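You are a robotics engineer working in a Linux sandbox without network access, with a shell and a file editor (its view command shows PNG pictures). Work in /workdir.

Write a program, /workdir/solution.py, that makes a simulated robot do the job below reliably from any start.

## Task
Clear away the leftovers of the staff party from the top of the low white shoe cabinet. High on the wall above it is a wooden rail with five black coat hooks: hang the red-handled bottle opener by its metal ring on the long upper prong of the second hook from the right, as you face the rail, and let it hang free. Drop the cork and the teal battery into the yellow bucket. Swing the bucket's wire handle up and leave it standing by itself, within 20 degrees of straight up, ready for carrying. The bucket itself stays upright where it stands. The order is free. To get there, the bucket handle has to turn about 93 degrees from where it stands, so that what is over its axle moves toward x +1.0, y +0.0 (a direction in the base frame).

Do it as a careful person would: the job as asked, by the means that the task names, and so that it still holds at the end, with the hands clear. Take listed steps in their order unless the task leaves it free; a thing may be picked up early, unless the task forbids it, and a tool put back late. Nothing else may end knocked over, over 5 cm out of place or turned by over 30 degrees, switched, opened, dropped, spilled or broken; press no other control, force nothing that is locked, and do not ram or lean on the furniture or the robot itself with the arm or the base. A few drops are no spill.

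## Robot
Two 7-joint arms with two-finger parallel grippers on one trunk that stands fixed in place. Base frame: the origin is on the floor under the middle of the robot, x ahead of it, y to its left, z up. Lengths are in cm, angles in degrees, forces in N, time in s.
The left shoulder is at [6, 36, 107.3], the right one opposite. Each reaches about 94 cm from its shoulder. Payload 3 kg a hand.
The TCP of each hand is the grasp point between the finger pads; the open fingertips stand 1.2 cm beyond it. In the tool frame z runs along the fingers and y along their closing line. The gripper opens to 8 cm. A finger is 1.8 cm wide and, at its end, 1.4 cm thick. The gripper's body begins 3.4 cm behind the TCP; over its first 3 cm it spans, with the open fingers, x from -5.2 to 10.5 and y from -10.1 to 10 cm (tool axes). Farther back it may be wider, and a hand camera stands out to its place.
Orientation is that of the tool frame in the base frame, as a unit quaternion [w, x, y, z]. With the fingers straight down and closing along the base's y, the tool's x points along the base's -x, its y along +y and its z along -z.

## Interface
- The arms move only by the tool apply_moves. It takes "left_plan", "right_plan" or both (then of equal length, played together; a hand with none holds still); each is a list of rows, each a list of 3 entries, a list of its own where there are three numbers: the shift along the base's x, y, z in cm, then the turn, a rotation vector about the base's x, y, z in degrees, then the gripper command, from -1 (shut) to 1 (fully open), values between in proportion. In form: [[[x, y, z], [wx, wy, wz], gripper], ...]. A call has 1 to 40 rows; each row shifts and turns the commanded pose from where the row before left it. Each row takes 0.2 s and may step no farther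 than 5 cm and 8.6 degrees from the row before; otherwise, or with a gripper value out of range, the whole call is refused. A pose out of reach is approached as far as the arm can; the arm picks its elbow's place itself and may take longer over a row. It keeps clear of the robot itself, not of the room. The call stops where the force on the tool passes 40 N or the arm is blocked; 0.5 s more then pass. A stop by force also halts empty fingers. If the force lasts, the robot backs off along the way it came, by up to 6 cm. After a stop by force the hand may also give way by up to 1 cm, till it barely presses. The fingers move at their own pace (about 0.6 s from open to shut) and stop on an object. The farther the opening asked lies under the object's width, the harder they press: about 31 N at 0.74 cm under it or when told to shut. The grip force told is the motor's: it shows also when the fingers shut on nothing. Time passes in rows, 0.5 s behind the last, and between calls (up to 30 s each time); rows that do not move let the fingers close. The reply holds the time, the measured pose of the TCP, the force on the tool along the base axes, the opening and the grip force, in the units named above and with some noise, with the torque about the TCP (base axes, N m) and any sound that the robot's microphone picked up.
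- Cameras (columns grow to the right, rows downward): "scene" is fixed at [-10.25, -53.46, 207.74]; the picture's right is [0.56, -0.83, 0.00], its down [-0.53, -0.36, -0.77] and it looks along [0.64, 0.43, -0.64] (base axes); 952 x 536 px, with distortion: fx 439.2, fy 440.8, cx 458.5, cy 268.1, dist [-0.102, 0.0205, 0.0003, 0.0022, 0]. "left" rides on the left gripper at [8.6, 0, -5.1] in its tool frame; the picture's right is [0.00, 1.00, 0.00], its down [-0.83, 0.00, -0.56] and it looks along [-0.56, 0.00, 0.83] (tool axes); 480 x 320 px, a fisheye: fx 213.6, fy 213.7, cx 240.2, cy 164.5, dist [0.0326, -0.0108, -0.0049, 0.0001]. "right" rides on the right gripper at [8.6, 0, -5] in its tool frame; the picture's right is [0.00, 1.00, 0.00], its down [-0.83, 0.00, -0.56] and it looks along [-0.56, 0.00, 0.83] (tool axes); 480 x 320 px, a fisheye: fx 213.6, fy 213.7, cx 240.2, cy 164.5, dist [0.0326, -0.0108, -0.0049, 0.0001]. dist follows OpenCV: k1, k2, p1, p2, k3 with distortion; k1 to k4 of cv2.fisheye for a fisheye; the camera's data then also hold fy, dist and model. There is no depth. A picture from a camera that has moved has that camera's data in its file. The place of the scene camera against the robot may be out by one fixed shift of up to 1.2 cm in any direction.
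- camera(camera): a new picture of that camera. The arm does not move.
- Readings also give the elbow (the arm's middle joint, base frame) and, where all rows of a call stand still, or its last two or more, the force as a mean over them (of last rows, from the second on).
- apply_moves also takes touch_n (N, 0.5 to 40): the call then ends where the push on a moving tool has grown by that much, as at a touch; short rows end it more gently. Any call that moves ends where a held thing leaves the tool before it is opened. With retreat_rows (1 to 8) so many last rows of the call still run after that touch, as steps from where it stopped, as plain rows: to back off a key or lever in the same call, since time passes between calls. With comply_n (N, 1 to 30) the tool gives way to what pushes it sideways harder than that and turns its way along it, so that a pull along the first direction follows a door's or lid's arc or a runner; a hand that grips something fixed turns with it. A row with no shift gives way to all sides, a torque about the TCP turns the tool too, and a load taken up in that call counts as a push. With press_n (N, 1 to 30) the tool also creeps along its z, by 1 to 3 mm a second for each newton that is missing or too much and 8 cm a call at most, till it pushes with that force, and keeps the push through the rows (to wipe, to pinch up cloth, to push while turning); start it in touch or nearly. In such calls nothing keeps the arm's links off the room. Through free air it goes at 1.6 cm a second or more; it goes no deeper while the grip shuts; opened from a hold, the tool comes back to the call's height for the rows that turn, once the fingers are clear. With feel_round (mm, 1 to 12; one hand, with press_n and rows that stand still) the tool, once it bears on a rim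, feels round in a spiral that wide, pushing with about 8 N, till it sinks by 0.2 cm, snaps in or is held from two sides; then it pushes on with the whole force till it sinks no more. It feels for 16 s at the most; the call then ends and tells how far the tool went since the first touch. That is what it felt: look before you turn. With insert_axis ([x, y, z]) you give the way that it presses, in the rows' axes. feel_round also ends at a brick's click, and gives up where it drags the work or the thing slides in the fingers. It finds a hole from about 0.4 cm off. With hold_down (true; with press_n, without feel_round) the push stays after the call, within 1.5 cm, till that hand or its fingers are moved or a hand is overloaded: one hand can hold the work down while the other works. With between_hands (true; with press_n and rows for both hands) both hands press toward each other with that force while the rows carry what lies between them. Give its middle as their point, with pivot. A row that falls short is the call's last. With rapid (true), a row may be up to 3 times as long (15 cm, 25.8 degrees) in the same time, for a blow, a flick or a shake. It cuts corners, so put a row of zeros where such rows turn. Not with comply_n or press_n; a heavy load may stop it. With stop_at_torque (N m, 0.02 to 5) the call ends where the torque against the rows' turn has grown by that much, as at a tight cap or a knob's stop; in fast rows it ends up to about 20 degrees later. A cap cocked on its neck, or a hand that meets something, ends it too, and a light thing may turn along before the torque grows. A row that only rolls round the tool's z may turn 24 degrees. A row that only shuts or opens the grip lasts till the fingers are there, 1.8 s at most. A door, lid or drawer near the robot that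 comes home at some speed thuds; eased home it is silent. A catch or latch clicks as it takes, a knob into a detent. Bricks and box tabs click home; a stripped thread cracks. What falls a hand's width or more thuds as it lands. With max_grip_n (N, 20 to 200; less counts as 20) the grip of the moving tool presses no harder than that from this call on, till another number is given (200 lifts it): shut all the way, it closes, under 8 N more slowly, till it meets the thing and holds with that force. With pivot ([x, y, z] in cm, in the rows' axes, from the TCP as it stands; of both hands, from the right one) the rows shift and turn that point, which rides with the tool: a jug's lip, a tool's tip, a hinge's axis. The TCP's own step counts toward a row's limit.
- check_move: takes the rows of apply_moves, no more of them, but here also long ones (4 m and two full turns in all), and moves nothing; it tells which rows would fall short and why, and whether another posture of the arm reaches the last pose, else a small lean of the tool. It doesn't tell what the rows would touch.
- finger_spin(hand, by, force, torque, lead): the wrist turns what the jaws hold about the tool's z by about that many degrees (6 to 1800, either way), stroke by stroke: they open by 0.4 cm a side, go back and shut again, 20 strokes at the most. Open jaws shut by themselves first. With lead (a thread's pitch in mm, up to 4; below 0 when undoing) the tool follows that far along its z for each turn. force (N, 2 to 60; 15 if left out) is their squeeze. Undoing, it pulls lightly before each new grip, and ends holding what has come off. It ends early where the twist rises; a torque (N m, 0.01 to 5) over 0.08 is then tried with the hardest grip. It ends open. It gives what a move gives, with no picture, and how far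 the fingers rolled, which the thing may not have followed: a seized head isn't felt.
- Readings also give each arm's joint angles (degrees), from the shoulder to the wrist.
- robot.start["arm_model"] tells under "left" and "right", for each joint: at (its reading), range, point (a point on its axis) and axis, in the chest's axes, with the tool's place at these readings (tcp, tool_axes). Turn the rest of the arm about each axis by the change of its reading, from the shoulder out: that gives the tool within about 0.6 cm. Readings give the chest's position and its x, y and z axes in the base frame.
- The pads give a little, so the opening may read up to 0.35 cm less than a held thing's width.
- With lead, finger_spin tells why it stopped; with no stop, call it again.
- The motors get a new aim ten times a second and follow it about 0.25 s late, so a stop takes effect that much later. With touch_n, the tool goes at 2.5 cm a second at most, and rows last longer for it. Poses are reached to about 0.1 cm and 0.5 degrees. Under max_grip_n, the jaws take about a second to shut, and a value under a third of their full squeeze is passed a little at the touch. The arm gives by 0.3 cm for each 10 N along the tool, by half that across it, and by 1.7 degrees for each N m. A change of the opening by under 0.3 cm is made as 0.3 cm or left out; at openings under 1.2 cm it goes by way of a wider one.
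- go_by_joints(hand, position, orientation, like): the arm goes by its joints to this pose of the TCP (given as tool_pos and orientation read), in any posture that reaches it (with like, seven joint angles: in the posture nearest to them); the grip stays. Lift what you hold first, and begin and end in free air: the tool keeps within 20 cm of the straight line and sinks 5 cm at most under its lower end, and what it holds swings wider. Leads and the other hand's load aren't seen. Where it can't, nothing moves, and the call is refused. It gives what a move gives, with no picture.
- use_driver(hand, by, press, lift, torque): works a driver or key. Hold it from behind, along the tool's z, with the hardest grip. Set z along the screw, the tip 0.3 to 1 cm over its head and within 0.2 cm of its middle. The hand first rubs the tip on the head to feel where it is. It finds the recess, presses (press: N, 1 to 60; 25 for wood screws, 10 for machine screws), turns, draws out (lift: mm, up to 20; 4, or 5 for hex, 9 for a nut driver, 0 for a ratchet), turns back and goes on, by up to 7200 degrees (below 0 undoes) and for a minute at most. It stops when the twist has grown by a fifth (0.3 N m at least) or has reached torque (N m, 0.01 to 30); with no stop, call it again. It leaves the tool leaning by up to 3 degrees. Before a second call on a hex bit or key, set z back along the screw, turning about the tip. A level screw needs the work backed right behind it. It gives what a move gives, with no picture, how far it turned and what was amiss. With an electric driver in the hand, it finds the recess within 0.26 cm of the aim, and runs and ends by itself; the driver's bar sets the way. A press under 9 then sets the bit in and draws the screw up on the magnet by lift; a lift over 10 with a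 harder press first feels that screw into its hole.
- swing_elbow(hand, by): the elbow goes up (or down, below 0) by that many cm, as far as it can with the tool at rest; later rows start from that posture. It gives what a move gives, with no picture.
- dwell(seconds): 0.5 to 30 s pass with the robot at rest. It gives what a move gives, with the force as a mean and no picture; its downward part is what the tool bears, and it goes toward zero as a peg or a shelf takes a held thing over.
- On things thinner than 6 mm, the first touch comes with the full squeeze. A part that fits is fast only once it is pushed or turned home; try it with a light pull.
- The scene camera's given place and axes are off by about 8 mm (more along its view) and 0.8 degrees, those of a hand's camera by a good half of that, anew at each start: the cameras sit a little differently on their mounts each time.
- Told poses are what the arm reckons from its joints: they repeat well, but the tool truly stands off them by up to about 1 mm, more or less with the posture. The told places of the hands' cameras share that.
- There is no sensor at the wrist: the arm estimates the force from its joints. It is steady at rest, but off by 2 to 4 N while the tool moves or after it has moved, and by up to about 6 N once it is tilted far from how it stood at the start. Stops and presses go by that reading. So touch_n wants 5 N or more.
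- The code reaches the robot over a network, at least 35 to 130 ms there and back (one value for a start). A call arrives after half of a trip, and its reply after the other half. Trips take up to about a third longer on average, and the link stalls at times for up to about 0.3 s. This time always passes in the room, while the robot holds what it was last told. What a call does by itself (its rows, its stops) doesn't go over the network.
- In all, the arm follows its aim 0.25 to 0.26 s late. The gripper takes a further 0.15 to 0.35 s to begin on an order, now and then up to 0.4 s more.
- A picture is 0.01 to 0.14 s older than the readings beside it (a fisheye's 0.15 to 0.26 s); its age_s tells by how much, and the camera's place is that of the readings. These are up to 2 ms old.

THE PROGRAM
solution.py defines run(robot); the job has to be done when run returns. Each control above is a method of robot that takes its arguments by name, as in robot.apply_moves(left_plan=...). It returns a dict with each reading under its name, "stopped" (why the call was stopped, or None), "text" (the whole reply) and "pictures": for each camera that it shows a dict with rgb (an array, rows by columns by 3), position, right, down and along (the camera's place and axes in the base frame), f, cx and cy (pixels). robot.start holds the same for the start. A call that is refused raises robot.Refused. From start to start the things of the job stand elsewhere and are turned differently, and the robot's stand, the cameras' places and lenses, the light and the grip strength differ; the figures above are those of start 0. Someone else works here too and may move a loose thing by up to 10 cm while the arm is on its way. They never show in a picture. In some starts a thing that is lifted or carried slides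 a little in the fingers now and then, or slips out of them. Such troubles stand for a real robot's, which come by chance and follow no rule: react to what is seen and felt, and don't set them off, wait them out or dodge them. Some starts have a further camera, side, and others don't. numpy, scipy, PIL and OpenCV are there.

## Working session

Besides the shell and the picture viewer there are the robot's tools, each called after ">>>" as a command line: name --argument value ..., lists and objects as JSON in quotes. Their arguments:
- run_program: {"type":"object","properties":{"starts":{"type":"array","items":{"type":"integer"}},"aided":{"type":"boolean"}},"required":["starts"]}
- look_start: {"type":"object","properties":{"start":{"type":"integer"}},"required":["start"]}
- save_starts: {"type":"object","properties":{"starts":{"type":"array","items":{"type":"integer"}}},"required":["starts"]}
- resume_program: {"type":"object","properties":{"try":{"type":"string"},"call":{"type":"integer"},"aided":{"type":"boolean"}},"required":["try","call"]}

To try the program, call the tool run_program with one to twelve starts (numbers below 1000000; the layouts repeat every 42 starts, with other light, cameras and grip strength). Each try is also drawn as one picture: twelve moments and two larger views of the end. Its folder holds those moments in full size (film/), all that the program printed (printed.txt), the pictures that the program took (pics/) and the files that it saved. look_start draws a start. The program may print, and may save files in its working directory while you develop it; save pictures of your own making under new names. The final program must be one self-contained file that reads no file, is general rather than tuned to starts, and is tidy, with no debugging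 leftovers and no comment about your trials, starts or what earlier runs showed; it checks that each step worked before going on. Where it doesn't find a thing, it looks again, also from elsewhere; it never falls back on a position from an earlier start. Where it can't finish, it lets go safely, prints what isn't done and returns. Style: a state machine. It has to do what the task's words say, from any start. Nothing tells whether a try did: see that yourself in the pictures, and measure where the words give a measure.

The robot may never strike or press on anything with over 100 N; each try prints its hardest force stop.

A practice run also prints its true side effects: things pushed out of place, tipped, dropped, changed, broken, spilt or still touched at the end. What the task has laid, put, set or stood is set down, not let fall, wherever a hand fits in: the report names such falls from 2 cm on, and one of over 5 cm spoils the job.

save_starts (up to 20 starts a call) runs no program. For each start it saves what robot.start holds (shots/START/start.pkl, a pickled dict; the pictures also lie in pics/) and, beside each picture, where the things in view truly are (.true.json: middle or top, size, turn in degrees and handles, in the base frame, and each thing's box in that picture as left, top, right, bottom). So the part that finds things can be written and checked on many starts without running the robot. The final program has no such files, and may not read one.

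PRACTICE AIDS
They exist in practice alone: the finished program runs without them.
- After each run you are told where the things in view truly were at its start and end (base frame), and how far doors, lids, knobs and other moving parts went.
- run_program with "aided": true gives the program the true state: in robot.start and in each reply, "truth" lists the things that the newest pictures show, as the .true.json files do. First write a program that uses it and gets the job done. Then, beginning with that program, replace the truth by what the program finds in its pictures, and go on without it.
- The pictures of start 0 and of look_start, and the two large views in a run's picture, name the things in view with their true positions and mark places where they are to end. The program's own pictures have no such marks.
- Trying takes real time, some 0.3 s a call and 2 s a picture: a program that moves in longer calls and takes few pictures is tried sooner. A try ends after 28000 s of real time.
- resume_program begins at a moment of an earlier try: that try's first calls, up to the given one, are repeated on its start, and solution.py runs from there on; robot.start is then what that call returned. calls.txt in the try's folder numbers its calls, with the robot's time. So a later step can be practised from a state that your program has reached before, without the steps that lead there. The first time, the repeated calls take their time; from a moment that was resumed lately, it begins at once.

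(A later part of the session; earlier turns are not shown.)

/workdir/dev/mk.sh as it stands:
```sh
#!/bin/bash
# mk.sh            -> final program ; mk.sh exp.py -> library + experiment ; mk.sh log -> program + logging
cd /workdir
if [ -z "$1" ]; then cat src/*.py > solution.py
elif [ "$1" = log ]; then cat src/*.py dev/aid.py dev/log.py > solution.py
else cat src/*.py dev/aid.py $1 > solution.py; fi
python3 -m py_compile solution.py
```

```bash
cd /workdir; cat src/g_job.py; cat dev/log.py
```

```text
# ---------------------------------------------------------------- the job

class Job:
    """The state machine: each state is a method that returns the next one."""

    GOALS = {"battery": "the battery is not in the bucket", "cork": "the cork is not in the bucket",
             "opener": "the opener does not hang on its hook", "handle": "the bucket's handle does not stand up"}

    def __init__(self, robot):
        self.body = Body(robot)
        self.eyes = Eyes(self.body)
        self.room = None
        self.open = list(self.GOALS)    # what is still to do, in the order in which it is tried
        self.tries = {"battery": 9, "cork": 9, "opener": 16, "handle": 4}
        self.goal = None
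        self.plan = None                # the grasp that is being made
        self.rest = None                # the held thing as it rested on the cabinet
        self.ready = False              # whether the opener is grasped for hanging
        self.setbacks = 0               # troubles since the thing in the hand was picked up
        self.tip = self.hanger = None   # the prong's tip and the hand that goes there

    def run(self):
        state = self.orient
        while state:
            try:
                state = state()
            except Trouble as trouble:
                print("%s: %s" % (state.__name__, trouble))
                state = {self.orient: self.finish, self.recover: self.let_go, self.let_go: self.finish,
                         self.finish: None}.get(state, self.recover)
        for goal in self.open:
            print("Not done: %s." % self.GOALS[goal])

    # -- helpers

    def go(self, plan):
        """Takes an empty hand to where a plan's approach begins."""
        if self.body.hand != plan.hand:
            self.body.park()
        if abs(self.body.opening[plan.hand] - plan.opening) > 0.1:
            self.body.grip(plan.hand, plan.opening)
        self.body.travel(plan.hand, plan.before)

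    def move(self, poses, step=2.5, **options):
        stopped = self.body.glide(self.body.hand, poses, step, **options)
        if stopped:
            raise Trouble(stopped)

    def entry(self, plan):
        """The shift from a planned pose back to where its approach begins."""
        arm = self.body.arms[plan.hand]
        return arm.pose(plan.before)[0][0] - arm.pose(plan.q)[0][0]

    def way_in(self, plan, name=None):
        """The posture from which the open fingers slide onto a grasp, or None."""
        _, closing, fingers = plan.rot.T
        up = unit(UP - closing[2] * closing)
        ways = np.array([-fingers, unit(up - fingers), up])
        return self.body.back_off(plan, 7 * ways, plan.opening, (name or self.goal, "load"))

    def notice(self, pictures):
        """Updates the places of the things on the cabinet that show in the pictures."""
        for name in self.open:
            if name != "handle" and not (self.body.held and name == self.goal):
                thing = find_thing(pictures, self.room, name, self.room.things.get(name))
                if thing:
                    self.room.things[name] = thing

    def spot(self, name):
        """Looks for a thing where it was last, then all over the cabinet; tells whether it is there."""
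        room = self.room
        known, side = room.things.get(name), np.sign(room.local(room.bucket)[1])
        places = [room.place([-CABINET[0] / 2, side * v, TOP]) for v in (-24, -6, 33)]
        views = [(place, 50 * np.sign((room.bucket - place) @ room.left), 40) for place in places]
        for place, towards, distance in ([(known.centre, 0, 26)] if known else []) + views:
            first = self.eyes.look(place, (towards, 45), (-58, 14), (distance, 5))
            thing = find_thing([first], room, name, known)
            if thing:
                azimuth = (bearing(thing.centre - first.position) - room.yaw + 180) % 360 - 180
                second = self.eyes.look(thing.centre, (azimuth + side * 65, 40), (-58, 14), (24, 5))
                thing = find_thing([first, second], room, name)
            if thing:
                self.notice([first, second])
                room.things[name] = thing
                return True
        room.things.pop(name, None)
        return False

    def place_bucket(self, pictures):
        """Updates the bucket's place, if it shows in the pictures."""
        bucket = find_bucket(pictures)
        if bucket is not None:
            self.room.bucket = bucket

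    def view_bucket(self):
        """Looks into the bucket from above and updates its place."""
        picture = self.eyes.look(self.room.bucket + 8 * UP, (0, 180), (-82, 8), (42, 6))
        self.place_bucket([picture])
        return picture

    def achieved(self):
        self.open.remove(self.goal)
        return self.choose

    # -- states: finding

    def orient(self):
        """Finds the bucket and the cabinet, turning the hands' cameras about if need be."""
        body, pictures = self.body, self.eyes.first
        homes = {hand: body.pose(hand) for hand in HANDS}
        for yaw in (25, -25, 50, -50, None):
            bucket = find_bucket(pictures)
            self.room = None if bucket is None else find_cabinet(pictures, bucket)
            if self.room or yaw is None:
                break
            pictures = []
            for hand, (p, rot) in homes.items():
                body.glide(hand, [(p + [-8, 0, -8], turn(UP, yaw) @ rot)])
                pictures.append(self.eyes.snap(hand))
                body.glide(hand, [(p, rot)])
        if self.room is None:
            raise Trouble("the cabinet with the bucket is not to be seen")
        body.room, self.room.bucket = self.room, bucket
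        self.notice(pictures)
        return self.survey

    def survey(self):
        """Measures bucket and cabinet from nearer by."""
        room = self.room
        middle = room.place([-CABINET[0] / 2, 0, TOP + 5])
        side = np.sign(room.local(room.bucket)[1])
        pictures = [self.eyes.look(middle, (side * azimuth, 25), (-55, 12), (50, 6), (0, 180))
                    for azimuth in (10, 60)]
        self.place_bucket(pictures)
        measured = find_cabinet(pictures, room.bucket, room)
        if measured:
            room.settle(*measured.origin[:2], measured.yaw)
        self.notice(pictures)
        return self.choose

    def choose(self):
        """Takes up the first open goal that has tries left."""
        self.goal = next((goal for goal in self.open if self.tries[goal] > 0), None)
        if self.goal is None:
            return self.finish
        self.tries[self.goal] -= 1
        if self.goal == "handle":
            return self.swing
        return self.find_hook if self.goal == "opener" and self.tip is None else self.locate

    def locate(self):
        """Finds the thing on the cabinet or, failing that, goes to see whether it is where it belongs."""
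        if self.spot(self.goal):
            return self.reach
        self.tries[self.goal] -= 2
        return self.check_hook if self.goal == "opener" else self.check_bucket

    def find_hook(self):
        """Counts the hooks from below, then takes the bearings of the second prong from the right."""
        room, eyes = self.room, self.eyes
        shift = self.body.random.uniform(-6, 6, 2) * (self.tries["opener"] < 15)
        picture = eyes.look(room.place([-8, shift[0], 168 + shift[1]]), (0, 15), (30, 8), (38, 6), (180, 15))
        row = row_of_five(prong_tips(picture, room), room)
        if row is None:
            raise Trouble("the five hooks are not to be seen")
        tip, sights = row[1], []
        hand = min(HANDS, key=lambda hand: np.linalg.norm(self.body.arms[hand].shoulder - tip))
        for azimuth in (0, -35, 35):
            picture = eyes.look(tip, (azimuth + shift[0], 18), (35, 10), (19, 5), (180, 25), hand)
            tips = prong_tips(picture, room)
            sights += [(picture.position, seen) for seen in tips if np.linalg.norm(seen - tip) < 2.5][:1]
        if len(sights) < 3 or crossing(sights)[1] > 0.2:
            raise Trouble("the bearings of the prong do not agree")
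        self.tip, self.hanger = crossing(sights)[0], hand
        return self.locate

    # -- states: picking up

    def left_over(self):
        """The cork and the battery, as far as they are known to be on the cabinet."""
        return [name for name in CYLINDERS if name in self.open and name in self.room.things]

    def useful_grasp(self):
        """The family of grasps with which the opener can do what is to be done with it."""
        return raking_grasp if self.left_over() else hanging_grasp

    def best_grasp(self, thing):
        """A family of grasps on the thing and the best plan in it (None if there is none)."""
        body = self.body
        rules = {"approach": lambda plan: self.way_in(plan, thing.name), "skip": (thing.name, "load")}
        if thing.name == "opener":
            plan = body.search(self.hanger, *self.useful_grasp()(thing), opening=GRASP_OPENING, **rules)
            if plan:
                return self.useful_grasp(), plan
            return any_opener_grasp, body.search_both(*any_opener_grasp(thing), opening=GRASP_OPENING, **rules)
        plan = body.search_both(*cylinder_grasps(thing), opening=GRASP_OPENING, **rules)
        if not thing.standing() and (plan is None or plan.cost > 2.5):
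            other = body.search_both(*endwise_grasps(thing), opening=CYLINDERS[thing.name][1] + GRASP_PLAY, **rules)
            if other and (plan is None or other.cost < plan.cost):
                return endwise_grasps, other
        return cylinder_grasps, plan

    def reach(self):
        """Goes before the thing and looks at it once more, until it lies where it was expected."""
        body, room, name = self.body, self.room, self.goal
        for _ in range(4):
            thing = room.things[name]
            family, plan = self.best_grasp(thing)
            if plan is None:
                return self.drag if name == "opener" else self.put_off
            self.go(plan)
            seen = find_thing([self.eyes.snap(plan.hand)], room, name, thing)
            if seen is None:
                raise Trouble("the %s is no longer where it was" % name)
            room.things[name], self.ready = seen, family is self.useful_grasp()
            moved = np.linalg.norm(seen.centre - thing.centre) + 5 * np.linalg.norm(seen.along - thing.along)
            p, rot, _ = family(seen)[0](plan.values[None])
            path = line(p[0] + self.entry(plan), rot[0], -self.entry(plan))
            if moved < 1.5 and body.trace(plan.hand, plan.before, path, plan.opening, (name,), 0.3) is not None:
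                self.plan = plan._replace(p=p[0], rot=rot[0])
                return self.grasp
            if moved < 0.35:
                self.plan = plan
                return self.grasp
        raise Trouble("the %s does not keep its place" % name)

    def grasp(self):
        """Shuts the fingers on the thing and lifts it."""
        body, plan, name = self.body, self.plan, self.goal
        outside = (plan.p + self.entry(plan), plan.rot)
        self.move([outside])
        touched = body.glide(plan.hand, [(plan.p, plan.rot)], 1.0, touch_n=8)
        if touched or abs(body.grip(plan.hand, 0) + GRASP_PLAY - plan.opening) > 0.8:
            body.grip(plan.hand, plan.opening)
            self.move([outside])
            raise Trouble("the fingers missed the %s" % name)
        self.rest, self.setbacks = self.room.things.pop(name), 0
        body.held = self.rest.seen_from(*body.pose(plan.hand))
        body.held.centre[1] *= name == "opener"
        self.move([(plan.p + 0.7 * UP, plan.rot), outside], 1.5)
        return self.carry_on()

    def carry_on(self):
        if self.goal != "opener":
            return self.drop
        return self.rake if self.ready else self.lay_down

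    def put_off(self):
        """Leaves a thing that cannot be grasped now until the others are out of its way."""
        self.open.remove(self.goal)
        self.open.insert(len(self.open) - ("handle" in self.open), self.goal)
        self.tries[self.goal] -= 1
        return self.choose

    def drag(self):
        """Hooks a finger into the ring of an opener that cannot be grasped and draws it off the wall."""
        body, thing = self.body, self.room.things["opener"]
        rules = {"opening": 8, "skip": ("opener",), "need": 0.5}

        def pull(plan):
            return -plan.values[-1] * heading(self.room.yaw + plan.values[-2])

        def approach(plan):
            if body.back_off(plan, pull(plan), **rules) is None:
                return None
            return body.back_off(plan, 4 * UP, **rules)

        plan = body.search_both(*dragging_poses(self.room, thing), approach, want=1.0, **rules)
        if plan is None:
            return self.put_off
        self.go(plan)
        body.glide(plan.hand, [(plan.p - 0.6 * UP, plan.rot)], 0.3, touch_n=6)
        p, rot = body.pose(plan.hand)
        if p[2] < plan.p[2] + 0.1:
            body.glide(plan.hand, [(p + pull(plan), rot)], 0.5, touch_n=15)
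            thing.centre = thing.centre + pull(plan) / 2
        body.shift(plan.hand, 5 * UP, 1.0)
        return self.choose

    def rake(self):
        """Pushes a cork or battery that is out of reach nearer, with the ring of the held opener."""
        body, room, hand = self.body, self.room, self.body.hand

        def look(name):
            """Updates the places of the thing and the opener; tells whether they were as expected."""
            picture, thing, held = self.eyes.snap(hand), room.things[name], body.held
            seen = find_thing([picture], room, name, thing)
            if seen is None:
                self.spot(name)
                return False
            room.things[name] = seen
            body.held = find_held_opener(picture, *body.pose(hand), held) or held
            return max(np.linalg.norm(seen.centre - thing.centre), np.linalg.norm(body.held.ring() - held.ring())) < 0.5

        def push(plan):
            return (plan.values[-1] + RAKE_STROKE) * heading(plan.values[0])

        for name in self.left_over():
            def approach(plan):
                if body.back_off(plan, push(plan), skip=(name,)) is None:
                    return None
                return body.back_off(plan, 6 * UP, skip=(name,))

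            for strokes in range(12):
                if name not in room.things or body.width(hand) < 1.0:
                    break
                grasp = self.best_grasp(room.things[name])[1]
                if grasp and grasp.cost < EASY + strokes / 2:
                    break
                plan = body.search(hand, *raking_poses(room, room.things[name], body.held, body.arms[hand].shoulder),
                                   approach, skip=(name,), need=0.45, want=1.0)
                if plan is None:
                    break
                body.travel(hand, plan.before)
                if look(name):
                    body.glide(hand, [(plan.p, plan.rot)], 0.5, touch_n=7)
                    body.shift(hand, push(plan), 0.4, touch_n=8)
                    body.shift(hand, 6 * UP - 0.2 * push(plan), 1.0)
                    look(name)
        return self.hang

    def lay_down(self):
        """Puts the thing back on the cabinet; the opener so that it can be grasped for hanging."""
        body, room, hand = self.body, self.room, self.body.hand
        rules, plan = {"skip": ("load",), "need": 0.4, "want": 1.2}, None

        def approach(plan):
            return body.back_off(plan, 5 * UP, skip=("load",))

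        if self.goal == "opener":
            grasps, low, high = self.useful_grasp()(self.rest)
            p, rot, _ = grasps((low + high)[None] / 2)
            wanted = self.rest.seen_from(p[0], rot[0])
            shoulder = body.arms[self.hanger].shoulder

            def can_lay(next_grasp):
                nonlocal plan
                make = laying_places(room, self.rest, body.held, shoulder)[0]
                if self.way_in(next_grasp) is not None:
                    plan = body.search(hand, make, next_grasp.values, next_grasp.values, approach, count=1, **rules)
                return plan and plan.before

            body.search(self.hanger, *laying_places(room, self.rest, wanted, shoulder), can_lay,
                        opening=GRASP_OPENING, skip=("load",))
        plan = plan or body.search(hand, *laying_places(room, self.rest, body.held, body.arms[hand].shoulder),
                                   approach, **rules)
        if plan is None:
            raise Trouble("no place to lay the %s down" % self.goal)
        body.travel(hand, plan.before)
        self.move([(plan.p + 1.5 * UP, plan.rot)], 1.0, touch_n=7)
        body.glide(hand, [(plan.p - 0.6 * UP, plan.rot)], 0.25, touch_n=6)
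        room.things[self.goal] = body.held.moved(*body.pose(hand))
        body.release()
        body.shift(hand, 6 * UP)
        return self.choose

    # -- states: the bucket

    def drop(self):
        """Lowers the thing into the bucket and lets it go there."""
        body, room, hand = self.body, self.room, self.body.hand

        def approach(plan):
            return body.back_off(plan, (plan.values[-1] + 8) * UP, skip=("hollow",), need=1.0)

        for _ in range(3):
            plan = body.search(hand, *dropping_places(room), approach, skip=("hollow",), need=1.4, want=3.0)
            if plan is None:
                raise Trouble("the bucket is out of reach")
            body.travel(hand, plan.before)
            bucket = find_bucket([self.eyes.snap(hand)])
            if bucket is not None and np.linalg.norm(bucket - room.bucket) < 1.3:
                break
            self.view_bucket()
        if body.width(hand) < 1.0:
            raise Trouble("the %s has slipped out" % self.goal)
        self.move([(plan.p, plan.rot)], 1.0, touch_n=8)
        body.release(3.3)
        self.move([(plan.p + self.entry(plan), plan.rot)])
        return self.check_bucket

    def check_bucket(self):
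        """Looks whether the thing lies in the bucket."""
        if shows_in_bucket(self.view_bucket(), self.room, self.goal):
            return self.achieved()
        picture = self.eyes.look(self.room.bucket, (0, 180), (-84, 6), (42, 5))
        if shows_in_bucket(picture, self.room, self.goal):
            return self.achieved()
        raise Trouble("the %s does not show in the bucket" % self.goal)

    def swing(self):
        """Pushes the handle's grip from below along its arc until it stands straight up."""
        body, room = self.body, self.room
        front = self.eyes.look(room.bail_point(BAIL_REST), (0, 60), (-35, 20), (32, 6))
        self.place_bucket([front, self.view_bucket()])
        seen = find_bail(front, room, bearing(room.bail_way) + np.arange(-45, 46), BAIL_REST + np.arange(-8, 9))
        if seen is None:
            return self.check_handle
        room.bail_way, room.bail_angle = heading(seen[0]), BAIL_REST
        angles = np.r_[100:-1:-4.0, -1.0]

        def arc(plan, angles):
            return list(zip(*swinging_poses(room, angles, np.tile(plan.values, (len(angles), 1)))))

        def approach(plan):
            if body.trace(plan.hand, plan.q, arc(plan, angles[1:]), 0, ("bail", "hollow"), 0.0) is None:
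                return None
            ways = [unit(room.bail_way - plan.rot[:, 2])] + [heading(seen[0] + veer) for veer in (55, -55, 80, -80)]
            return body.back_off(plan, np.array(ways) * [[4], [5], [5], [7], [7]], 0, ("bail",))

        plan = body.search_both(*swings(room, angles[0]), approach, opening=0, skip=("bail",), need=0.2, want=0.6)
        if plan is None:
            raise Trouble("the handle is out of reach")
        self.go(plan)
        self.move(arc(plan, angles), 0.6)
        room.bail_angle = 0.0
        p, rot = arc(plan, np.array([9.0]))[0]
        self.move([(p, rot), (p + 6 * unit(room.bail_way - rot[:, 2]), rot)], 0.8)
        return self.check_handle

    def check_handle(self):
        """Measures from above how the handle stands, once it has had time to fall."""
        room = self.room
        self.body.grip(self.body.hand, 8)
        self.body.call(self.body.robot.dwell, seconds=3)
        for azimuth in (0, 90):
            picture = self.eyes.look(room.bail_point(0), (azimuth, 180), (-84, 6), (22, 5))
            self.place_bucket([picture])
            seen = find_bail(picture, room, [bearing(room.bail_way)], np.arange(-40, 41))
            if seen and abs(seen[1]) < 14:
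                return self.achieved()
        raise Trouble("the handle does not show upright")

    # -- states: the hook

    def hang(self):
        """Threads the ring onto the prong, and lets go once a light pull shows that it is on."""
        body, room, hand = self.body, self.room, self.body.hand
        way = prong_way(room)
        seat = self.tip - 3.3 * way
        for _ in range(4):
            expected = body.held
            plan = body.search(hand, *threading_poses(room, seat, expected),
                               lambda plan: body.back_off(plan, 9 * way, skip=("load",)), skip=("load",))
            if plan is None:
                return self.lay_down
            body.travel(hand, plan.before)
            held = find_held_opener(self.eyes.snap(hand), *body.pose(hand), expected)
            if held is None:
                raise Trouble("the opener does not show in the fingers")
            body.held = held
            if np.linalg.norm(held.ring() - expected.ring()) < 0.8:
                break
        p = seat - plan.rot @ held.ring()
        outside = (p + 8 * way, plan.rot)
        self.move([(p + 5.5 * way, plan.rot)], 1.0)
        body.glide(hand, [(p, plan.rot)], 0.5, touch_n=7)
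        reached = body.pose(hand)[0]
        if np.linalg.norm(reached - p) < 1.0:
            pull = -plan.rot @ held.along
            caught = body.shift(hand, 2.0 * pull, 0.2, touch_n=5.5)
            if caught and body.width(hand) > 1.0 and (body.pose(hand)[0] - reached) @ pull < 1.7:
                body.release(3.3)
                body.shift(hand, -8 * plan.rot[:, 2], 1.5)
                return self.check_hook
            body.glide(hand, [(reached, plan.rot)], 0.5)
        self.move([outside], 0.5)
        raise Trouble("the ring did not go onto the prong")

    def check_hook(self):
        """Looks whether the opener hangs from the upper prong."""
        for azimuth in (0, 25):
            picture = self.eyes.look(self.tip - 8 * UP, (azimuth, 20), (0, 25), (25, 6))
            if shows_on_hook(picture, self.room, self.tip):
                return self.achieved()
        raise Trouble("the opener does not show on the hook")

    # -- states: troubles and the end

    def recover(self):
        """Goes on with a thing that is still held; else gets the hand free for a new try."""
        body, hand = self.body, self.body.hand
        body.call(body.robot.dwell, seconds=2)
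        if body.held and body.width(hand) > 1.0:
            self.setbacks += 1
            if self.setbacks > 5:
                return self.let_go
            return self.carry_on() if self.setbacks <= 3 else self.lay_down
        if body.held:
            self.room.things[self.goal], body.held = self.rest, None
        if hand:
            body.grip(hand, max(body.opening[hand], GRASP_OPENING))
        return self.choose

    def let_go(self):
        """Lowers a thing that can be brought nowhere until it touches, and opens the fingers."""
        body = self.body
        if body.held:
            p, rot = body.pose(body.hand)
            body.glide(body.hand, [(p * [1, 1, 0] + TOP * UP, rot)], 0.5, touch_n=7)
            body.release()
            body.shift(body.hand, 6 * UP)
        return self.choose

    def finish(self):
        self.body.park()
        return None


def run(robot):
    Job(robot).run()

# ---- development logging (not part of the final program)
import time as _time, functools as _ft
_T={}
_print=print; _lf=open('log.txt','w'); _brief=[]
def print(*a,**k):
    _print(*a,file=_lf,flush=True); t=' '.join(map(str,a))
    if t[0] not in ' [': _print(t[:150])
def _tr(name):
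    return _T.get({'opener':'bottle opener'}.get(name,name))
_call=Body.call
def _call2(self,control,**a):
    try: s=_call(self,control,**a)
    except Trouble: print('      refused',np.degrees(self.joints(self.hand or 'right')).round(),np.round(a.get('like',0))); raise
    t=self.readings.get('truth')
    if t is not None and self.readings.get('pictures') and 'camera' in a:
        t=t['things'] if isinstance(t,dict) else t
        _T.update({x['name']:x for x in t})
    _n[0]+=1
    if s: print('      stop:',s[:70],self.pose(self.hand or 'right')[0],self.force(self.hand or 'right'))
    return s
_n=[0]; Body.call=_call2
def _wrap(name):
    f=getattr(Job,name)
    @_ft.wraps(f)
    def g(self):
        print('[%d|%.0fs|cpu %.0f] %s %s %s'%(_n[0],self.body.readings['clock'],_time.process_time(),name,self.goal,self.body.hand),flush=True)
        if name in('put_off','drag','lay_down','let_go'): _brief.append(name)
        r=f(self)
        if name in('orient','survey') and 'bucket' in _T:
            tr=truth_room({**truth(self.body),**_T}); print('      room err',tr.local(self.room.origin)[:2],'%.1f'%(self.room.yaw-tr.yaw),list(self.room.things))
        if name=='find_hook': print('      tip',self.room.local(self.tip),self.tip,self.hanger)
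        return r
    setattr(Job,name,g)
for _k in('orient survey locate find_hook reach grasp put_off drag lay_down drop check_bucket swing check_handle hang check_hook recover let_go finish rake').split():
    if hasattr(Job,_k): _wrap(_k)
_ft0=find_thing
def find_thing(pictures,room,name,expected=None):
    t=_ft0(pictures,room,name,expected); tr=_tr(name)
    if t is None: print('      see',name,'None (%d)'%len(pictures))
    elif tr: print('      see',name,len(pictures),'err',(t.centre-tr['centre']),'%.0f'%((bearing(t.along)-tr['yaw']+180)%360-180) if name=='opener' else 'up %.1f'%t.along[2])
    else: print('      see',name,len(pictures),t.centre,t.along)
    return t
_fb0=find_bucket
def find_bucket(pictures,*a):
    b=_fb0(pictures,*a); tr=_tr('bucket')
    print('      bucket',len(pictures),b if b is None or not tr else ('err',(b-tr['centre'])[:2])); return b
_fl0=find_bail
def find_bail(*a):
    b=_fl0(*a); print('      bail',b and np.array(b),_T.get('bucket handle',{}).get('now')); return b
_fh0=find_held_opener
def find_held_opener(pic,p,rot,ex):
    t=_fh0(pic,p,rot,ex); tr=_tr('opener')
    print('      held',t and t.ring(),'was',ex.ring(),t and tr and (t.moved(p,rot).centre-tr['centre'])); return t
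_s0=Body.search
def _s1(self,hand,make,*a,**k):
    pl=_s0(self,hand,make,*a,**k); n=make.__qualname__.split('.')[0]
    if k.get('count')!=1 and(n!='Eyes' or pl is None or pl.cost>6): print('      plan',n,hand,pl and('%.1f'%pl.cost,pl.values.round(1).tolist(),np.degrees(pl.q).round().astype(int).tolist()))
    return pl
Body.search=_s1
_g0=Body.grip
def _g1(self,hand,o):
    w=_g0(self,hand,o)
    if o==0: print('      grip',w)
    return w
Body.grip=_g1
_run=run
def run(robot):
    t=robot.start.get('truth')
    if t: _T.update({x['name']:x for x in(t['things'] if isinstance(t,dict) else t)})
    _run(robot); print('END cpu %.0f'%_time.process_time(),*_brief)
```

```bash
cd /workdir; export OMP_NUM_THREADS=1 OPENBLAS_NUM_THREADS=1; dev/mk.sh log; timeout 500 python3 dev/sim.py 36 40 4 2>&1 | tail -30
```

```text
36 ok 33s cylinR:- cylinL:- PUT_OFF cylinR:1.0 droppR:1.7 openeR:- openeR:5.8 openeL:- LAY_DOWN layinR:2.9 openeR:3.3 cylinR:- rakinR:5.0 [-2.1 -7.9] cylinR:- rakinR:3.8 [ -3.4 -12.7] cylinR:6.5 rakinR:1.5 [ -7.  -16.2] cylinR:0.5 threaR:1.5 cylinR:0.6 droppR:1.9 swingR:0.5
40 ok 28s cylinL:0.9 droppL:0.9 cylinL:- cylinR:- PUT_OFF openeL:5.9 cylinL:- rakinL:1.4 [ -8.7 -21.7] cylinL:2.5 threaL:1.5 cylinL:2.6 cylinR:- droppL:0.8 swingL:1.0
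4 ok 27s cylinR:- cylinL:12.0 droppL:0.9 cylinL:3.5 cylinR:1.2 droppR:1.9 openeR:- openeR:- openeL:- DRAG draggR:1.1 openeR:- openeR:3.4 openeL:- LAY_DOWN layinR:3.2 openeR:3.5 threaR:1.3 swingR:0.6
```

>>> run_program --starts '[27,30,36,40,38,39,41,4]'

```text
start 27: the program ran to its end; ended at 291 s after 174 calls; force stops 0; side effects: none; picture: runs/019_start27/film.png
truly, at the start (base frame, cm): bottle opener middle [65.1, 34.2, 51.2], turned -62.0 degrees; fourth coat hooks hook top [73.2, 39.2, 166.8], turned -45.0 degrees; battery middle [68.2, 46.4, 52.4], turned -49.0 degrees; bucket middle [46.0, 53.0, 63.2], turned -45.0 degrees; cork middle [78.0, 26.9, 51.7], turned -43.0 degrees; bucket handle middle [36.6, 43.6, 73.8], turned to 93.0 degrees (shut 93.0, open -93.0)
truly, at the end (base frame, cm): bottle opener middle [71.4, 37.0, 161.3], turned 50.0 degrees; fourth coat hooks hook top [73.2, 39.2, 166.8], turned -45.0 degrees; battery middle [46.5, 61.4, 51.7], turned -144.0 degrees; bucket middle [46.0, 54.2, 63.2], turned -44.0 degrees; bucket handle middle [45.7, 53.9, 87.8], turned to 2.1 degrees (shut 93.0, open -93.0)
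truly, parts that move: bucket handle turns from 93 (shut) to -93 (open) degrees: 93 at the start, 2.1 to 93 on the way, 2.1 at the end; shoe cabinet flap turns from 0 (shut) to 90 (open) degrees: -0 at the start, -0 to -0 on the way, -0 at the end
END cpu 37 lay_down

start 30: the program ran to its end; ended at 295 s after 182 calls; force stops 0; side effects: none; picture: runs/019_start30/film.png
truly, at the start (base frame, cm): bottle opener middle [68.0, -34.2, 51.2], turned 159.0 degrees; fourth coat hooks hook top [84.5, -29.0, 166.8], turned -90.0 degrees; battery middle [75.7, -44.5, 52.4], turned -164.0 degrees; bucket middle [75.0, 0.0, 63.2], turned -90.0 degrees; cork middle [82.3, -41.1, 51.7], turned 101.0 degrees; bucket handle middle [61.7, 0.0, 73.8], turned to 93.0 degrees (shut 93.0, open -93.0); key cabinet door middle [65.1, 54.8, 148.0], turned to 0.0 degrees (shut 0.0, open 105.0)
truly, at the end (base frame, cm): bottle opener middle [81.7, -29.1, 161.2], turned -6.0 degrees; fourth coat hooks hook top [84.5, -29.0, 166.8], turned -90.0 degrees; battery middle [77.6, -1.7, 51.7], turned 146.0 degrees; bucket middle [75.7, 0.0, 63.2], turned -90.0 degrees; cork middle [78.0, 6.6, 51.5], turned 160.0 degrees; bucket handle middle [75.3, 0.0, 87.8], turned to 1.5 degrees (shut 93.0, open -93.0); key cabinet door middle [65.1, 54.8, 148.0], turned to 0.0 degrees (shut 0.0, open 105.0)
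truly, parts that move: bucket handle turns from 93 (shut) to -93 (open) degrees: 93 at the start, 1.5 to 93 on the way, 1.5 at the end; key cabinet door turns from 0 (shut) to 105 (open) degrees: 0 at the start, 0 to 0 on the way, 0 at the end; shoe cabinet flap turns from 0 (shut) to 90 (open) degrees: -0 at the start, -0 to -0 on the way, -0 at the end
hang: stopped (right hand): the held thing left the tool; the commanded pose is now the measured one
END cpu 37 lay_down

start 36: the program ran to its end; ended at 401 s after 234 calls; force stops 0; side effects: none; picture: runs/019_start36/film.png
truly, at the start (base frame, cm): bottle opener middle [71.6, -6.3, 51.2], turned -148.0 degrees; fourth coat hooks hook top [74.5, -4.0, 166.8], turned -90.0 degrees; battery middle [78.1, 6.9, 52.4], turned 11.0 degrees; bucket middle [65.0, 25.0, 63.2], turned -90.0 degrees; cork middle [58.4, -5.1, 51.7], turned -171.0 degrees; bucket handle middle [51.7, 25.0, 73.8], turned to 93.0 degrees (shut 93.0, open -93.0)
truly, at the end (base frame, cm): bottle opener middle [71.8, -3.6, 161.2], turned -1.0 degrees; fourth coat hooks hook top [74.5, -4.0, 166.8], turned -90.0 degrees; battery middle [62.2, 21.9, 51.7], turned -58.0 degrees; bucket middle [65.2, 24.8, 63.2], turned -90.0 degrees; cork middle [70.3, 26.5, 51.5], turned -66.0 degrees; bucket handle middle [64.9, 24.8, 87.8], turned to 1.1 degrees (shut 93.0, open -93.0)
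truly, parts that move: bucket handle turns from 93 (shut) to -93 (open) degrees: 93 at the start, 1.1 to 93 on the way, 1.1 at the end; shoe cabinet flap turns from 0 (shut) to 90 (open) degrees: -0 at the start, -0 to -0 on the way, -0 at the end
END cpu 54 put_off lay_down

start 40: the program ran to its end; ended at 820 s after 475 calls; force stops 0; side effects: none; picture: runs/019_start40/film.png
truly, at the start (base frame, cm): bottle opener middle [69.3, 15.1, 51.2], turned -28.0 degrees; fourth coat hooks hook top [76.7, 35.7, 166.8], turned -45.0 degrees; battery middle [69.1, 37.7, 52.4], turned 80.0 degrees; bucket middle [49.5, 49.5, 63.2], turned -45.0 degrees; cork middle [84.5, 26.2, 51.7], turned -95.0 degrees; bucket handle middle [40.1, 40.1, 73.8], turned to 93.0 degrees (shut 93.0, open -93.0)
truly, at the end (base frame, cm): bottle opener middle [84.0, 14.5, 50.7], turned 24.0 degrees; fourth coat hooks hook top [76.7, 35.7, 166.8], turned -45.0 degrees; battery middle [49.5, 51.3, 52.8], turned 105.0 degrees; bucket middle [49.8, 49.7, 63.2], turned -45.0 degrees; cork middle [43.3, 49.1, 51.5], turned 109.0 degrees; bucket handle middle [49.8, 49.8, 87.8], turned to -0.5 degrees (shut 93.0, open -93.0)
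truly, parts that move: bucket handle turns from 93 (shut) to -93 (open) degrees: 93 at the start, -0.5 to 93 on the way, -0.5 at the end; shoe cabinet flap turns from 0 (shut) to 90 (open) degrees: -0 at the start, -0 to -0 on the way, -0 at the end
grasp: stopped in row 6 (left hand): the held thing left the tool; the commanded pose is now the measured one
rake: stopped (left hand): the held thing left the tool; the commanded pose is now the measured one
rake: stopped (left hand): the held thing left the tool; the commanded pose is now the measured one
rake: stopped (left hand): the held thing left the tool; the commanded pose is now the measured one
hang: stopped (left hand): the held thing left the tool; the commanded pose is now the measured one
Not done: the opener does not hang on its hook.
END cpu 96 put_off lay_down lay_down lay_down drag lay_down drag put_off drag put_off drag put_off

start 38: the program ran to its end; ended at 240 s after 146 calls; force stops 0; side effects: none; picture: runs/019_start38/film.png
truly, at the start (base frame, cm): bottle opener middle [71.1, -53.6, 51.2], turned -13.0 degrees; fourth coat hooks hook top [84.5, -34.0, 166.8], turned -90.0 degrees; battery middle [82.1, -31.6, 52.4], turned 119.0 degrees; bucket middle [75.0, -5.0, 63.2], turned -90.0 degrees; cork middle [66.8, -45.1, 51.7], turned -88.0 degrees; bucket handle middle [61.7, -5.0, 73.8], turned to 93.0 degrees (shut 93.0, open -93.0); key cabinet door middle [65.1, 49.8, 148.0], turned to 0.0 degrees (shut 0.0, open 105.0)
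truly, at the end (base frame, cm): bottle opener middle [81.7, -34.2, 161.2], turned -6.0 degrees; fourth coat hooks hook top [84.5, -34.0, 166.8], turned -90.0 degrees; battery middle [82.5, -5.2, 52.8], turned 63.0 degrees; bucket middle [76.0, -4.9, 63.2], turned -90.0 degrees; cork middle [76.0, -4.9, 52.1], turned -51.0 degrees; bucket handle middle [75.5, -4.9, 87.8], turned to 2.4 degrees (shut 93.0, open -93.0); key cabinet door middle [65.1, 49.8, 148.0], turned to 0.0 degrees (shut 0.0, open 105.0)
truly, parts that move: bucket handle turns from 93 (shut) to -93 (open) degrees: 93 at the start, 2.4 to 93 on the way, 2.4 at the end; key cabinet door turns from 0 (shut) to 105 (open) degrees: 0 at the start, 0 to 0 on the way, 0 at the end; shoe cabinet flap turns from 0 (shut) to 90 (open) degrees: -0 at the start, -0 to -0 on the way, -0 at the end
END cpu 27

start 39: the program ran to its end; ended at 258 s after 159 calls; force stops 0; side effects: none; picture: runs/019_start39/film.png
truly, at the start (base frame, cm): bottle opener middle [55.3, -11.7, 51.2], turned 175.0 degrees; fourth coat hooks hook top [74.5, -4.0, 166.8], turned -90.0 degrees; battery middle [71.6, -16.4, 52.4], turned 99.0 degrees; bucket middle [65.0, 25.0, 63.2], turned -90.0 degrees; cork middle [63.4, -6.0, 51.7], turned 142.0 degrees; bucket handle middle [51.7, 25.0, 73.8], turned to 93.0 degrees (shut 93.0, open -93.0)
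truly, at the end (base frame, cm): bottle opener middle [71.6, -4.0, 161.3], turned -2.0 degrees; fourth coat hooks hook top [74.5, -4.0, 166.8], turned -90.0 degrees; battery middle [63.9, 24.5, 51.7], turned -43.0 degrees; bucket middle [65.4, 24.7, 63.2], turned -90.0 degrees; cork middle [70.2, 29.8, 51.5], turned -173.0 degrees; bucket handle middle [64.6, 24.7, 87.8], turned to 3.4 degrees (shut 93.0, open -93.0)
truly, parts that move: bucket handle turns from 93 (shut) to -93 (open) degrees: 93 at the start, 3.4 to 93 on the way, 3.4 at the end; shoe cabinet flap turns from 0 (shut) to 90 (open) degrees: -0 at the start, -0 to -0 on the way, -0 at the end
END cpu 32

start 41: the program ran to its end; ended at 282 s after 170 calls; force stops 0; side effects: none; picture: runs/019_start41/film.png
truly, at the start (base frame, cm): bottle opener middle [69.6, -5.2, 51.2], turned -45.0 degrees; fourth coat hooks hook top [79.5, -9.0, 166.8], turned -90.0 degrees; battery middle [58.4, -11.5, 52.4], turned -146.0 degrees; bucket middle [70.0, 20.0, 63.2], turned -90.0 degrees; cork middle [63.4, -24.3, 51.7], turned -2.0 degrees; bucket handle middle [56.7, 20.0, 73.8], turned to 93.0 degrees (shut 93.0, open -93.0); key cabinet door middle [60.1, 74.8, 148.0], turned to 0.0 degrees (shut 0.0, open 105.0)
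truly, at the end (base frame, cm): bottle opener middle [76.7, -9.1, 161.2], turned -8.0 degrees; fourth coat hooks hook top [79.5, -9.0, 166.8], turned -90.0 degrees; battery middle [71.9, 25.0, 51.7], turned -41.0 degrees; bucket middle [70.4, 19.9, 63.2], turned -89.0 degrees; cork middle [77.4, 23.9, 51.5], turned 70.0 degrees; bucket handle middle [69.9, 19.9, 87.8], turned to 2.4 degrees (shut 93.0, open -93.0); key cabinet door middle [60.1, 74.8, 148.0], turned to 0.0 degrees (shut 0.0, open 105.0)
truly, parts that move: bucket handle turns from 93 (shut) to -93 (open) degrees: 93 at the start, 2.4 to 93 on the way, 2.4 at the end; key cabinet door turns from 0 (shut) to 105 (open) degrees: 0 at the start, 0 to 0 on the way, 0 at the end; shoe cabinet flap turns from 0 (shut) to 90 (open) degrees: -0 at the start, -0 to -0 on the way, -0 at the end
END cpu 35 lay_down

start 4: the program ran to its end; ended at 348 s after 205 calls; force stops 0; side effects: none; picture: runs/019_start4/film.png
truly, at the start (base frame, cm): bottle opener middle [74.3, -15.1, 51.2], turned 116.0 degrees; fourth coat hooks hook top [74.5, -4.0, 166.8], turned -90.0 degrees; battery middle [74.6, 6.2, 52.4], turned -163.0 degrees; bucket middle [65.0, 25.0, 63.2], turned -90.0 degrees; cork middle [64.5, -11.2, 51.7], turned -96.0 degrees; bucket handle middle [51.7, 25.0, 73.8], turned to 93.0 degrees (shut 93.0, open -93.0)
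truly, at the end (base frame, cm): bottle opener middle [72.0, -4.3, 161.0], turned -20.0 degrees; fourth coat hooks hook top [74.5, -4.0, 166.8], turned -90.0 degrees; battery middle [59.8, 29.8, 51.7], turned -129.0 degrees; bucket middle [65.1, 25.2, 63.2], turned -90.0 degrees; cork middle [68.5, 29.8, 51.5], turned 144.0 degrees; bucket handle middle [64.9, 25.2, 87.8], turned to 1.0 degrees (shut 93.0, open -93.0)
truly, parts that move: bucket handle turns from 93 (shut) to -93 (open) degrees: 93 at the start, 1 to 93 on the way, 1 at the end; shoe cabinet flap turns from 0 (shut) to 90 (open) degrees: -0 at the start, -0 to -0 on the way, -0 at the end
END cpu 46 drag lay_down
```

```bash
cd /workdir; cut -c1-190 runs/019_start40/log.txt | grep -v "bucket 1\|bucket 2" | head -230
```

```text
[0|0s|cpu 1] orient None None
      see battery 2 [69.36 37.64 52.4 ] [0. 0. 1.]
      see cork 2 [84.8  25.23 51.75] [0. 0. 1.]
      see opener 2 [69.48 14.96 50.83] [ 0.88 -0.48 -0.07]
[0|0s|cpu 2] survey None None
      see battery 2 [69.44 37.54 52.4 ] [0. 0. 1.]
      see cork 2 [84.71 25.99 51.75] [0. 0. 1.]
      see opener 2 [69.48 15.02 50.83] [ 0.87 -0.49 -0.07]
[8|13s|cpu 3] locate battery right
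      see battery 1 [68.93 37.56 52.4 ] [0. 0. 1.]
      see battery 2 [69.15 37.67 52.4 ] [0. 0. 1.]
      see battery 2 [69.15 37.67 52.4 ] [0. 0. 1.]
      see cork 2 [84.67 26.12 51.75] [0. 0. 1.]
      see opener None (2)
[24|40s|cpu 6] reach battery left
      plan cylinder_grasps left ('0.8', [97.6, 0.4, 34.9, 1.4, 0.0], [25, 86, -25, 71, -10, 41, -55])
      see battery 1 [69.22 37.67 52.4 ] [0. 0. 1.]
[28|45s|cpu 7] grasp battery left
      grip 2.55
[32|53s|cpu 7] drop battery left
      plan dropping_places left ('0.8', [122.0, 0.8, 5.7, 100.3, 0.2, 4.2], [-12, 32, -6, 139, -16, 10, -60])
[41|71s|cpu 8] check_bucket battery left
[44|74s|cpu 9] locate cork left
      see cork 1 [84.42 26.05 51.75] [0. 0. 1.]
      see cork 2 [84.57 26.01 51.75] [0. 0. 1.]
      see cork 2 [84.57 26.01 51.75] [0. 0. 1.]
      see opener 2 [69.24 15.11 50.83] [ 0.88 -0.48 -0.07]
[55|93s|cpu 12] reach cork left
      plan cylinder_grasps left None
      plan cylinder_grasps right None
[55|93s|cpu 12] put_off cork left
[55|93s|cpu 12] find_hook opener left
      tip [ -8.33 -13.65 169.95] [ 74.63  33.61 169.95] left
[74|123s|cpu 17] locate opener left
      see opener 1 [69.3  15.16 50.83] [ 0.88 -0.47 -0.07]
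      see opener 2 [69.22 15.17 50.83] [ 0.87 -0.48 -0.07]
      see opener 2 [69.22 15.17 50.83] [ 0.87 -0.48 -0.07]
      see cork 2 [84.74 26.31 51.75] [0. 0. 1.]
[81|134s|cpu 19] reach opener left
      plan opener_grasps left ('5.7', [-1.0, 0.8, 46.6, -5.4, 0.6], [17, 77, 0, 86, 161, 30, 9])
      see opener 1 [75.57 19.07 50.83] [ 0.79 -0.6  -0.07]
      plan opener_grasps left None
      plan opener_grasps left ('3.7', [0.5, 0.2, -1.1, -3.7, 0.7], [20, 87, -9, 61, 19, 31, -34])
      plan opener_grasps right None
      see opener 1 [75.4  19.23 50.83] [ 0.79 -0.61 -0.07]
[93|158s|cpu 25] grasp opener left
      grip 2.2
[97|166s|cpu 25] lay_down opener left
      plan laying_places left ('3.2', [-17.6, -7.7, 119.0], [38, 84, -20, 78, -33, 44, -38])
      stop: stopped in row 9 (left hand): the force on the tool changed by as much [63.29 27.58 51.88] [-2.8  0.7  0.4]
[103|178s|cpu 26] locate opener left
      see opener 1 [64.06 31.15 50.83] [ 0.18  0.98 -0.07]
      see opener 2 [64.   31.16 50.83] [ 0.17  0.98 -0.07]
      see opener 2 [64.   31.16 50.83] [ 0.17  0.98 -0.07]
      see cork 2 [84.42 26.05 51.75] [0. 0. 1.]
[109|187s|cpu 28] reach opener left
      plan opener_grasps left ('3.4', [-1.0, -0.0, 47.2, -5.6, 0.6], [38, 84, -20, 78, -34, 44, -37])
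      see opener 1 [64.08 31.25 50.83] [ 0.16  0.98 -0.07]
[113|194s|cpu 29] grasp opener left
      grip 2.13
      stop: stopped in row 6 (left hand): the held thing left the tool; the comman [62.42 21.   56.42] [-0.6  6.1 -5. ]
grasp: stopped in row 6 (left hand): the held thing left the tool; the commanded pose is now the measured one
[117|202s|cpu 29] recover opener left
[119|206s|cpu 29] locate opener left
      see opener 1 [64.01 28.91 50.83] [ 0.13  0.99 -0.07]
      see opener 2 [63.94 28.89 50.83] [ 0.12  0.99 -0.07]
      see opener 2 [63.94 28.89 50.83] [ 0.12  0.99 -0.07]
      see cork 2 [85.08 26.43 51.2 ] [0.87 0.48 0.  ]
[126|215s|cpu 31] reach opener left
      plan opener_grasps left ('3.4', [-1.0, -0.0, 47.0, -5.6, 0.6], [33, 84, -13, 73, -39, 51, -35])
      see opener 1 [64.02 28.9  50.83] [ 0.12  0.99 -0.07]
[130|222s|cpu 32] grasp opener left
      grip 2.13
[134|230s|cpu 32] rake opener left
      plan cylinder_grasps left None
      plan cylinder_grasps left None
      plan raking_poses left ('1.4', [178.0, -115.0, 78.3, -122.5, -1.3, 1.0], [19, 91, -27, 50, -47, 4, 76])
      see cork None (1)
      see cork 1 [84.8  26.38 51.2 ] [0.75 0.66 0.  ]
      stop: stopped (left hand): the held thing left the tool; the commanded pose  [77.1  23.88 66.25] [-0.7 -1.  -1. ]
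rake: stopped (left hand): the held thing left the tool; the commanded pose is now the measured one
[144|248s|cpu 36] recover opener left
[146|253s|cpu 36] locate opener left
      see opener None (1)
      see opener 1 [76.05 25.86 50.83] [ 0.53  0.84 -0.07]
      see opener 2 [73.24 21.51 50.83] [-0.58 -0.81 -0.07]
      see opener 2 [73.24 21.51 50.83] [-0.58 -0.81 -0.07]
      see cork 2 [84.68 26.08 51.75] [0. 0. 1.]
[159|273s|cpu 39] reach opener left
      plan opener_grasps left None
      plan opener_grasps left ('3.9', [0.4, -0.0, 4.2, -2.7, 0.8], [12, 91, -2, 54, -3, 34, -111])
      plan opener_grasps right None
      see opener 1 [73.09 21.41 50.83] [-0.59 -0.81 -0.07]
[162|278s|cpu 40] grasp opener left
      grip 2.13
[166|286s|cpu 40] lay_down opener left
      plan laying_places left ('3.2', [-18.2, -7.5, -153.2], [42, 85, -24, 80, -27, 42, -40])
      stop: stopped in row 9 (left hand): the force on the tool changed by as much [62.98 28.38 51.79] [-2.7 -1.4 -0.5]
[174|304s|cpu 42] locate opener left
      see opener 1 [63.46 30.7  50.83] [ 0.17  0.98 -0.07]
      see opener 2 [63.39 30.68 50.83] [ 0.16  0.98 -0.07]
      see opener 2 [63.39 30.68 50.83] [ 0.16  0.98 -0.07]
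      see cork 2 [84.41 26.03 51.75] [0. 0. 1.]
[181|313s|cpu 44] reach opener left
      plan opener_grasps left ('3.4', [-1.0, 0.0, 47.0, -5.6, 0.6], [39, 84, -20, 79, -33, 44, -37])
      see opener 1 [63.53 30.74 50.83] [ 0.16  0.98 -0.07]
[186|321s|cpu 45] grasp opener left
      grip 2.13
[190|329s|cpu 45] rake opener left
      plan cylinder_grasps left None
      plan raking_poses left ('0.9', [166.6, -96.0, 68.9, -87.5, 0.2, 1.1], [21, 90, -22, 57, -14, -5, 15])
      see cork None (1)
      see cork 1 [84.47 26.04 51.75] [0. 0. 1.]
      stop: stopped (left hand): the held thing left the tool; the commanded pose  [76.97 24.16 66.74] [-2.6  1.4 -1.3]
rake: stopped (left hand): the held thing left the tool; the commanded pose is now the measured one
[200|346s|cpu 48] recover opener left
[202|350s|cpu 48] locate opener left
      see opener None (1)
      see opener 1 [74.96 23.99 50.83] [-0.79 -0.61 -0.07]
      see opener 2 [74.96 23.84 50.83] [-0.78 -0.62 -0.07]
      see opener 2 [74.96 23.84 50.83] [-0.78 -0.62 -0.07]
      see cork 2 [84.68 26.07 51.75] [0. 0. 1.]
[215|370s|cpu 51] reach opener left
      plan opener_grasps left None
      plan opener_grasps left ('4.7', [0.6, 0.3, 12.7, -2.0, 0.8], [9, 92, 0, 54, -20, 27, -115])
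      plan opener_grasps right None
      see opener 1 [74.86 23.71 50.83] [-0.78 -0.62 -0.07]
[218|374s|cpu 52] grasp opener left
      grip 2.06
[222|383s|cpu 52] lay_down opener left
      plan laying_places left ('3.2', [-18.6, -8.1, -135.0], [38, 84, -19, 77, -31, 46, -37])
      stop: stopped in row 9 (left hand): the force on the tool changed by as much [63.29 28.29 51.75] [-2.8 -0.6 -0.6]
[229|398s|cpu 54] locate opener left
      see opener 1 [63.45 30.45 50.83] [ 0.13  0.99 -0.07]
      see opener 2 [63.41 30.45 50.83] [ 0.12  0.99 -0.07]
      see opener 2 [63.41 30.45 50.83] [ 0.12  0.99 -0.07]
      see cork 2 [84.96 26.31 51.2 ] [0.9  0.43 0.  ]
[236|407s|cpu 56] reach opener left
      plan opener_grasps left ('3.4', [-1.0, 0.0, 47.0, -5.6, 0.7], [35, 84, -16, 76, -36, 48, -36])
      see opener 1 [63.55 30.53 50.83] [ 0.12  0.99 -0.07]
[241|415s|cpu 57] grasp opener left
      grip 2.13
[245|423s|cpu 57] rake opener left
      plan cylinder_grasps left None
      plan cylinder_grasps left None
      plan raking_poses left ('1.2', [162.2, -142.7, 77.6, -144.8, 1.2, 1.5], [12, 92, -11, 56, -16, -18, 17])
      see cork None (1)
      see cork 1 [84.42 25.98 51.75] [0. 0. 1.]
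      see cork 2 [84.57 25.99 51.75] [0. 0. 1.]
      see cork 2 [84.57 25.99 51.75] [0. 0. 1.]
      plan cylinder_grasps left None
      plan raking_poses left ('1.6', [180.0, -93.4, 89.2, -99.2, 0.6, 0.8], [19, 90, -19, 55, 3, 1, 28])
      see cork None (1)
      see cork 1 [84.49 26.06 51.75] [0. 0. 1.]
      stop: stopped (left hand): the held thing left the tool; the commanded pose  [78.68 22.25 67.19] [ 0.7  0.4 -1.4]
rake: stopped (left hand): the held thing left the tool; the commanded pose is now the measured one
[274|469s|cpu 62] recover opener left
[276|474s|cpu 62] locate opener left
      see opener None (1)
      see opener 1 [80.38 21.36 50.83] [-0.98 -0.17 -0.07]
      see opener 2 [80.29 21.26 50.83] [-0.98 -0.18 -0.07]
      see opener 2 [80.29 21.26 50.83] [-0.98 -0.18 -0.07]
      see cork 2 [84.64 26.04 51.75] [0. 0. 1.]
[289|495s|cpu 63] reach opener left
      plan opener_grasps left None
      plan opener_grasps left None
      plan opener_grasps right None
[289|495s|cpu 63] drag opener left
      plan dragging_poses left ('4.3', [12.1, -5.2, 13.2, -6.6, 5.6], [18, 86, -11, 67, -2, 17, -148])
      plan dragging_poses right None
      stop: stopped in row 16 (left hand): the force on the tool changed by as muc [74.27 24.83 51.92] [0.5 1.9 0.1]
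[294|508s|cpu 64] locate opener left
      see opener 1 [76.43 19.16 50.83] [-0.95 -0.31 -0.07]
      see opener 2 [76.27 19.09 50.83] [-0.95 -0.31 -0.07]
      see opener 2 [76.27 19.09 50.83] [-0.95 -0.31 -0.07]
      see cork 2 [84.7  26.09 51.75] [0. 0. 1.]
[303|520s|cpu 65] reach opener left
      plan opener_grasps left None
      plan opener_grasps left ('6.2', [0.4, 0.0, 19.8, -1.1, 0.8], [14, 95, -2, 50, -25, 20, -124])
      plan opener_grasps right None
      see opener 1 [76.14 19.01 50.83] [-0.94 -0.32 -0.07]
[307|526s|cpu 66] grasp opener left
      grip 1.96
[311|534s|cpu 66] lay_down opener left
      plan laying_places left ('3.5', [-17.9, -12.9, -129.0], [40, 86, -21, 75, -39, 41, -41])
      stop: stopped in row 9 (left hand): the force on the tool changed by as much [66.8  26.39 51.81] [-2.7 -1.4  0.2]
[319|550s|cpu 68] locate opener left
      see opener 1 [67.32 27.56 50.83] [ 0.35  0.93 -0.07]
      see opener 2 [67.34 27.58 50.83] [ 0.35  0.93 -0.07]
      see opener 2 [67.34 27.58 50.83] [ 0.35  0.93 -0.07]
      see cork 2 [84.94 26.4  51.2 ] [0.79 0.61 0.  ]
[326|559s|cpu 69] reach opener left
      plan opener_grasps left ('3.4', [-1.0, 0.0, 47.0, -5.6, 0.7], [35, 84, -15, 74, -48, 43, -37])
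      see opener 1 [67.5  27.68 50.83] [ 0.35  0.93 -0.07]
[331|567s|cpu 70] grasp opener left
      grip 2.13
[335|575s|cpu 70] rake opener left
      plan cylinder_grasps left None
      plan cylinder_grasps left None
      plan raking_poses left ('1.1', [166.0, -127.0, 77.7, -128.5, 0.4, 1.1], [18, 91, -19, 58, -6, -15, 17])
      see cork None (1)
      see cork 1 [84.48 26.04 51.75] [0. 0. 1.]
      see cork 2 [84.58 26.02 51.75] [0. 0. 1.]
      see cork 2 [84.58 26.02 51.75] [0. 0. 1.]
      plan cylinder_grasps left None
      plan raking_poses left ('0.9', [159.3, -85.4, 73.0, -81.5, 0.7, 1.2], [13, 88, -9, 55, -22, -3, 8])
      see cork None (1)
      see cork 1 [84.46 26.07 51.75] [0. 0. 1.]
      see cork 2 [84.57 26.03 51.75] [0. 0. 1.]
      see cork 2 [84.57 26.03 51.75] [0. 0. 1.]
      plan cylinder_grasps left None
      plan raking_poses left ('1.1', [-180.0, 150.5, 84.4, 142.2, 0.3, 1.3], [20, 90, -20, 58, 8, -7, 29])
      see cork None (1)
      see cork 1 [76.25 21.45 51.75] [0. 0. 1.]
      see cork 2 [79.86 15.87 51.75] [0. 0. 1.]
      see cork 2 [79.86 15.87 51.75] [0. 0. 1.]
[385|655s|cpu 78] hang opener left
      plan threading_poses left ('1.4', [2.2, 48.9, -2.2], [25, 6, -8, 72, -94, 62, -98])
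      stop: stopped (left hand): the held thing left the tool; the commanded pose  [78.98 10.27 64.25] [-0.8  3.9 -1.3]
hang: stopped (left hand): the held thing left the tool; the commanded pose is now the measured one
[386|657s|cpu 79] recover opener left
[388|662s|cpu 79] locate opener left
      see opener None (1)
      see opener 1 [84.22 14.48 50.83] [ 0.92  0.39 -0.07]
      see opener 2 [84.19 14.36 50.83] [ 0.92  0.39 -0.07]
      see opener 2 [84.19 14.36 50.83] [ 0.92  0.39 -0.07]
      see cork 2 [79.79 15.77 51.75] [0. 0. 1.]
[402|685s|cpu 81] reach opener left
      plan opener_grasps left None
      plan opener_grasps left None
```

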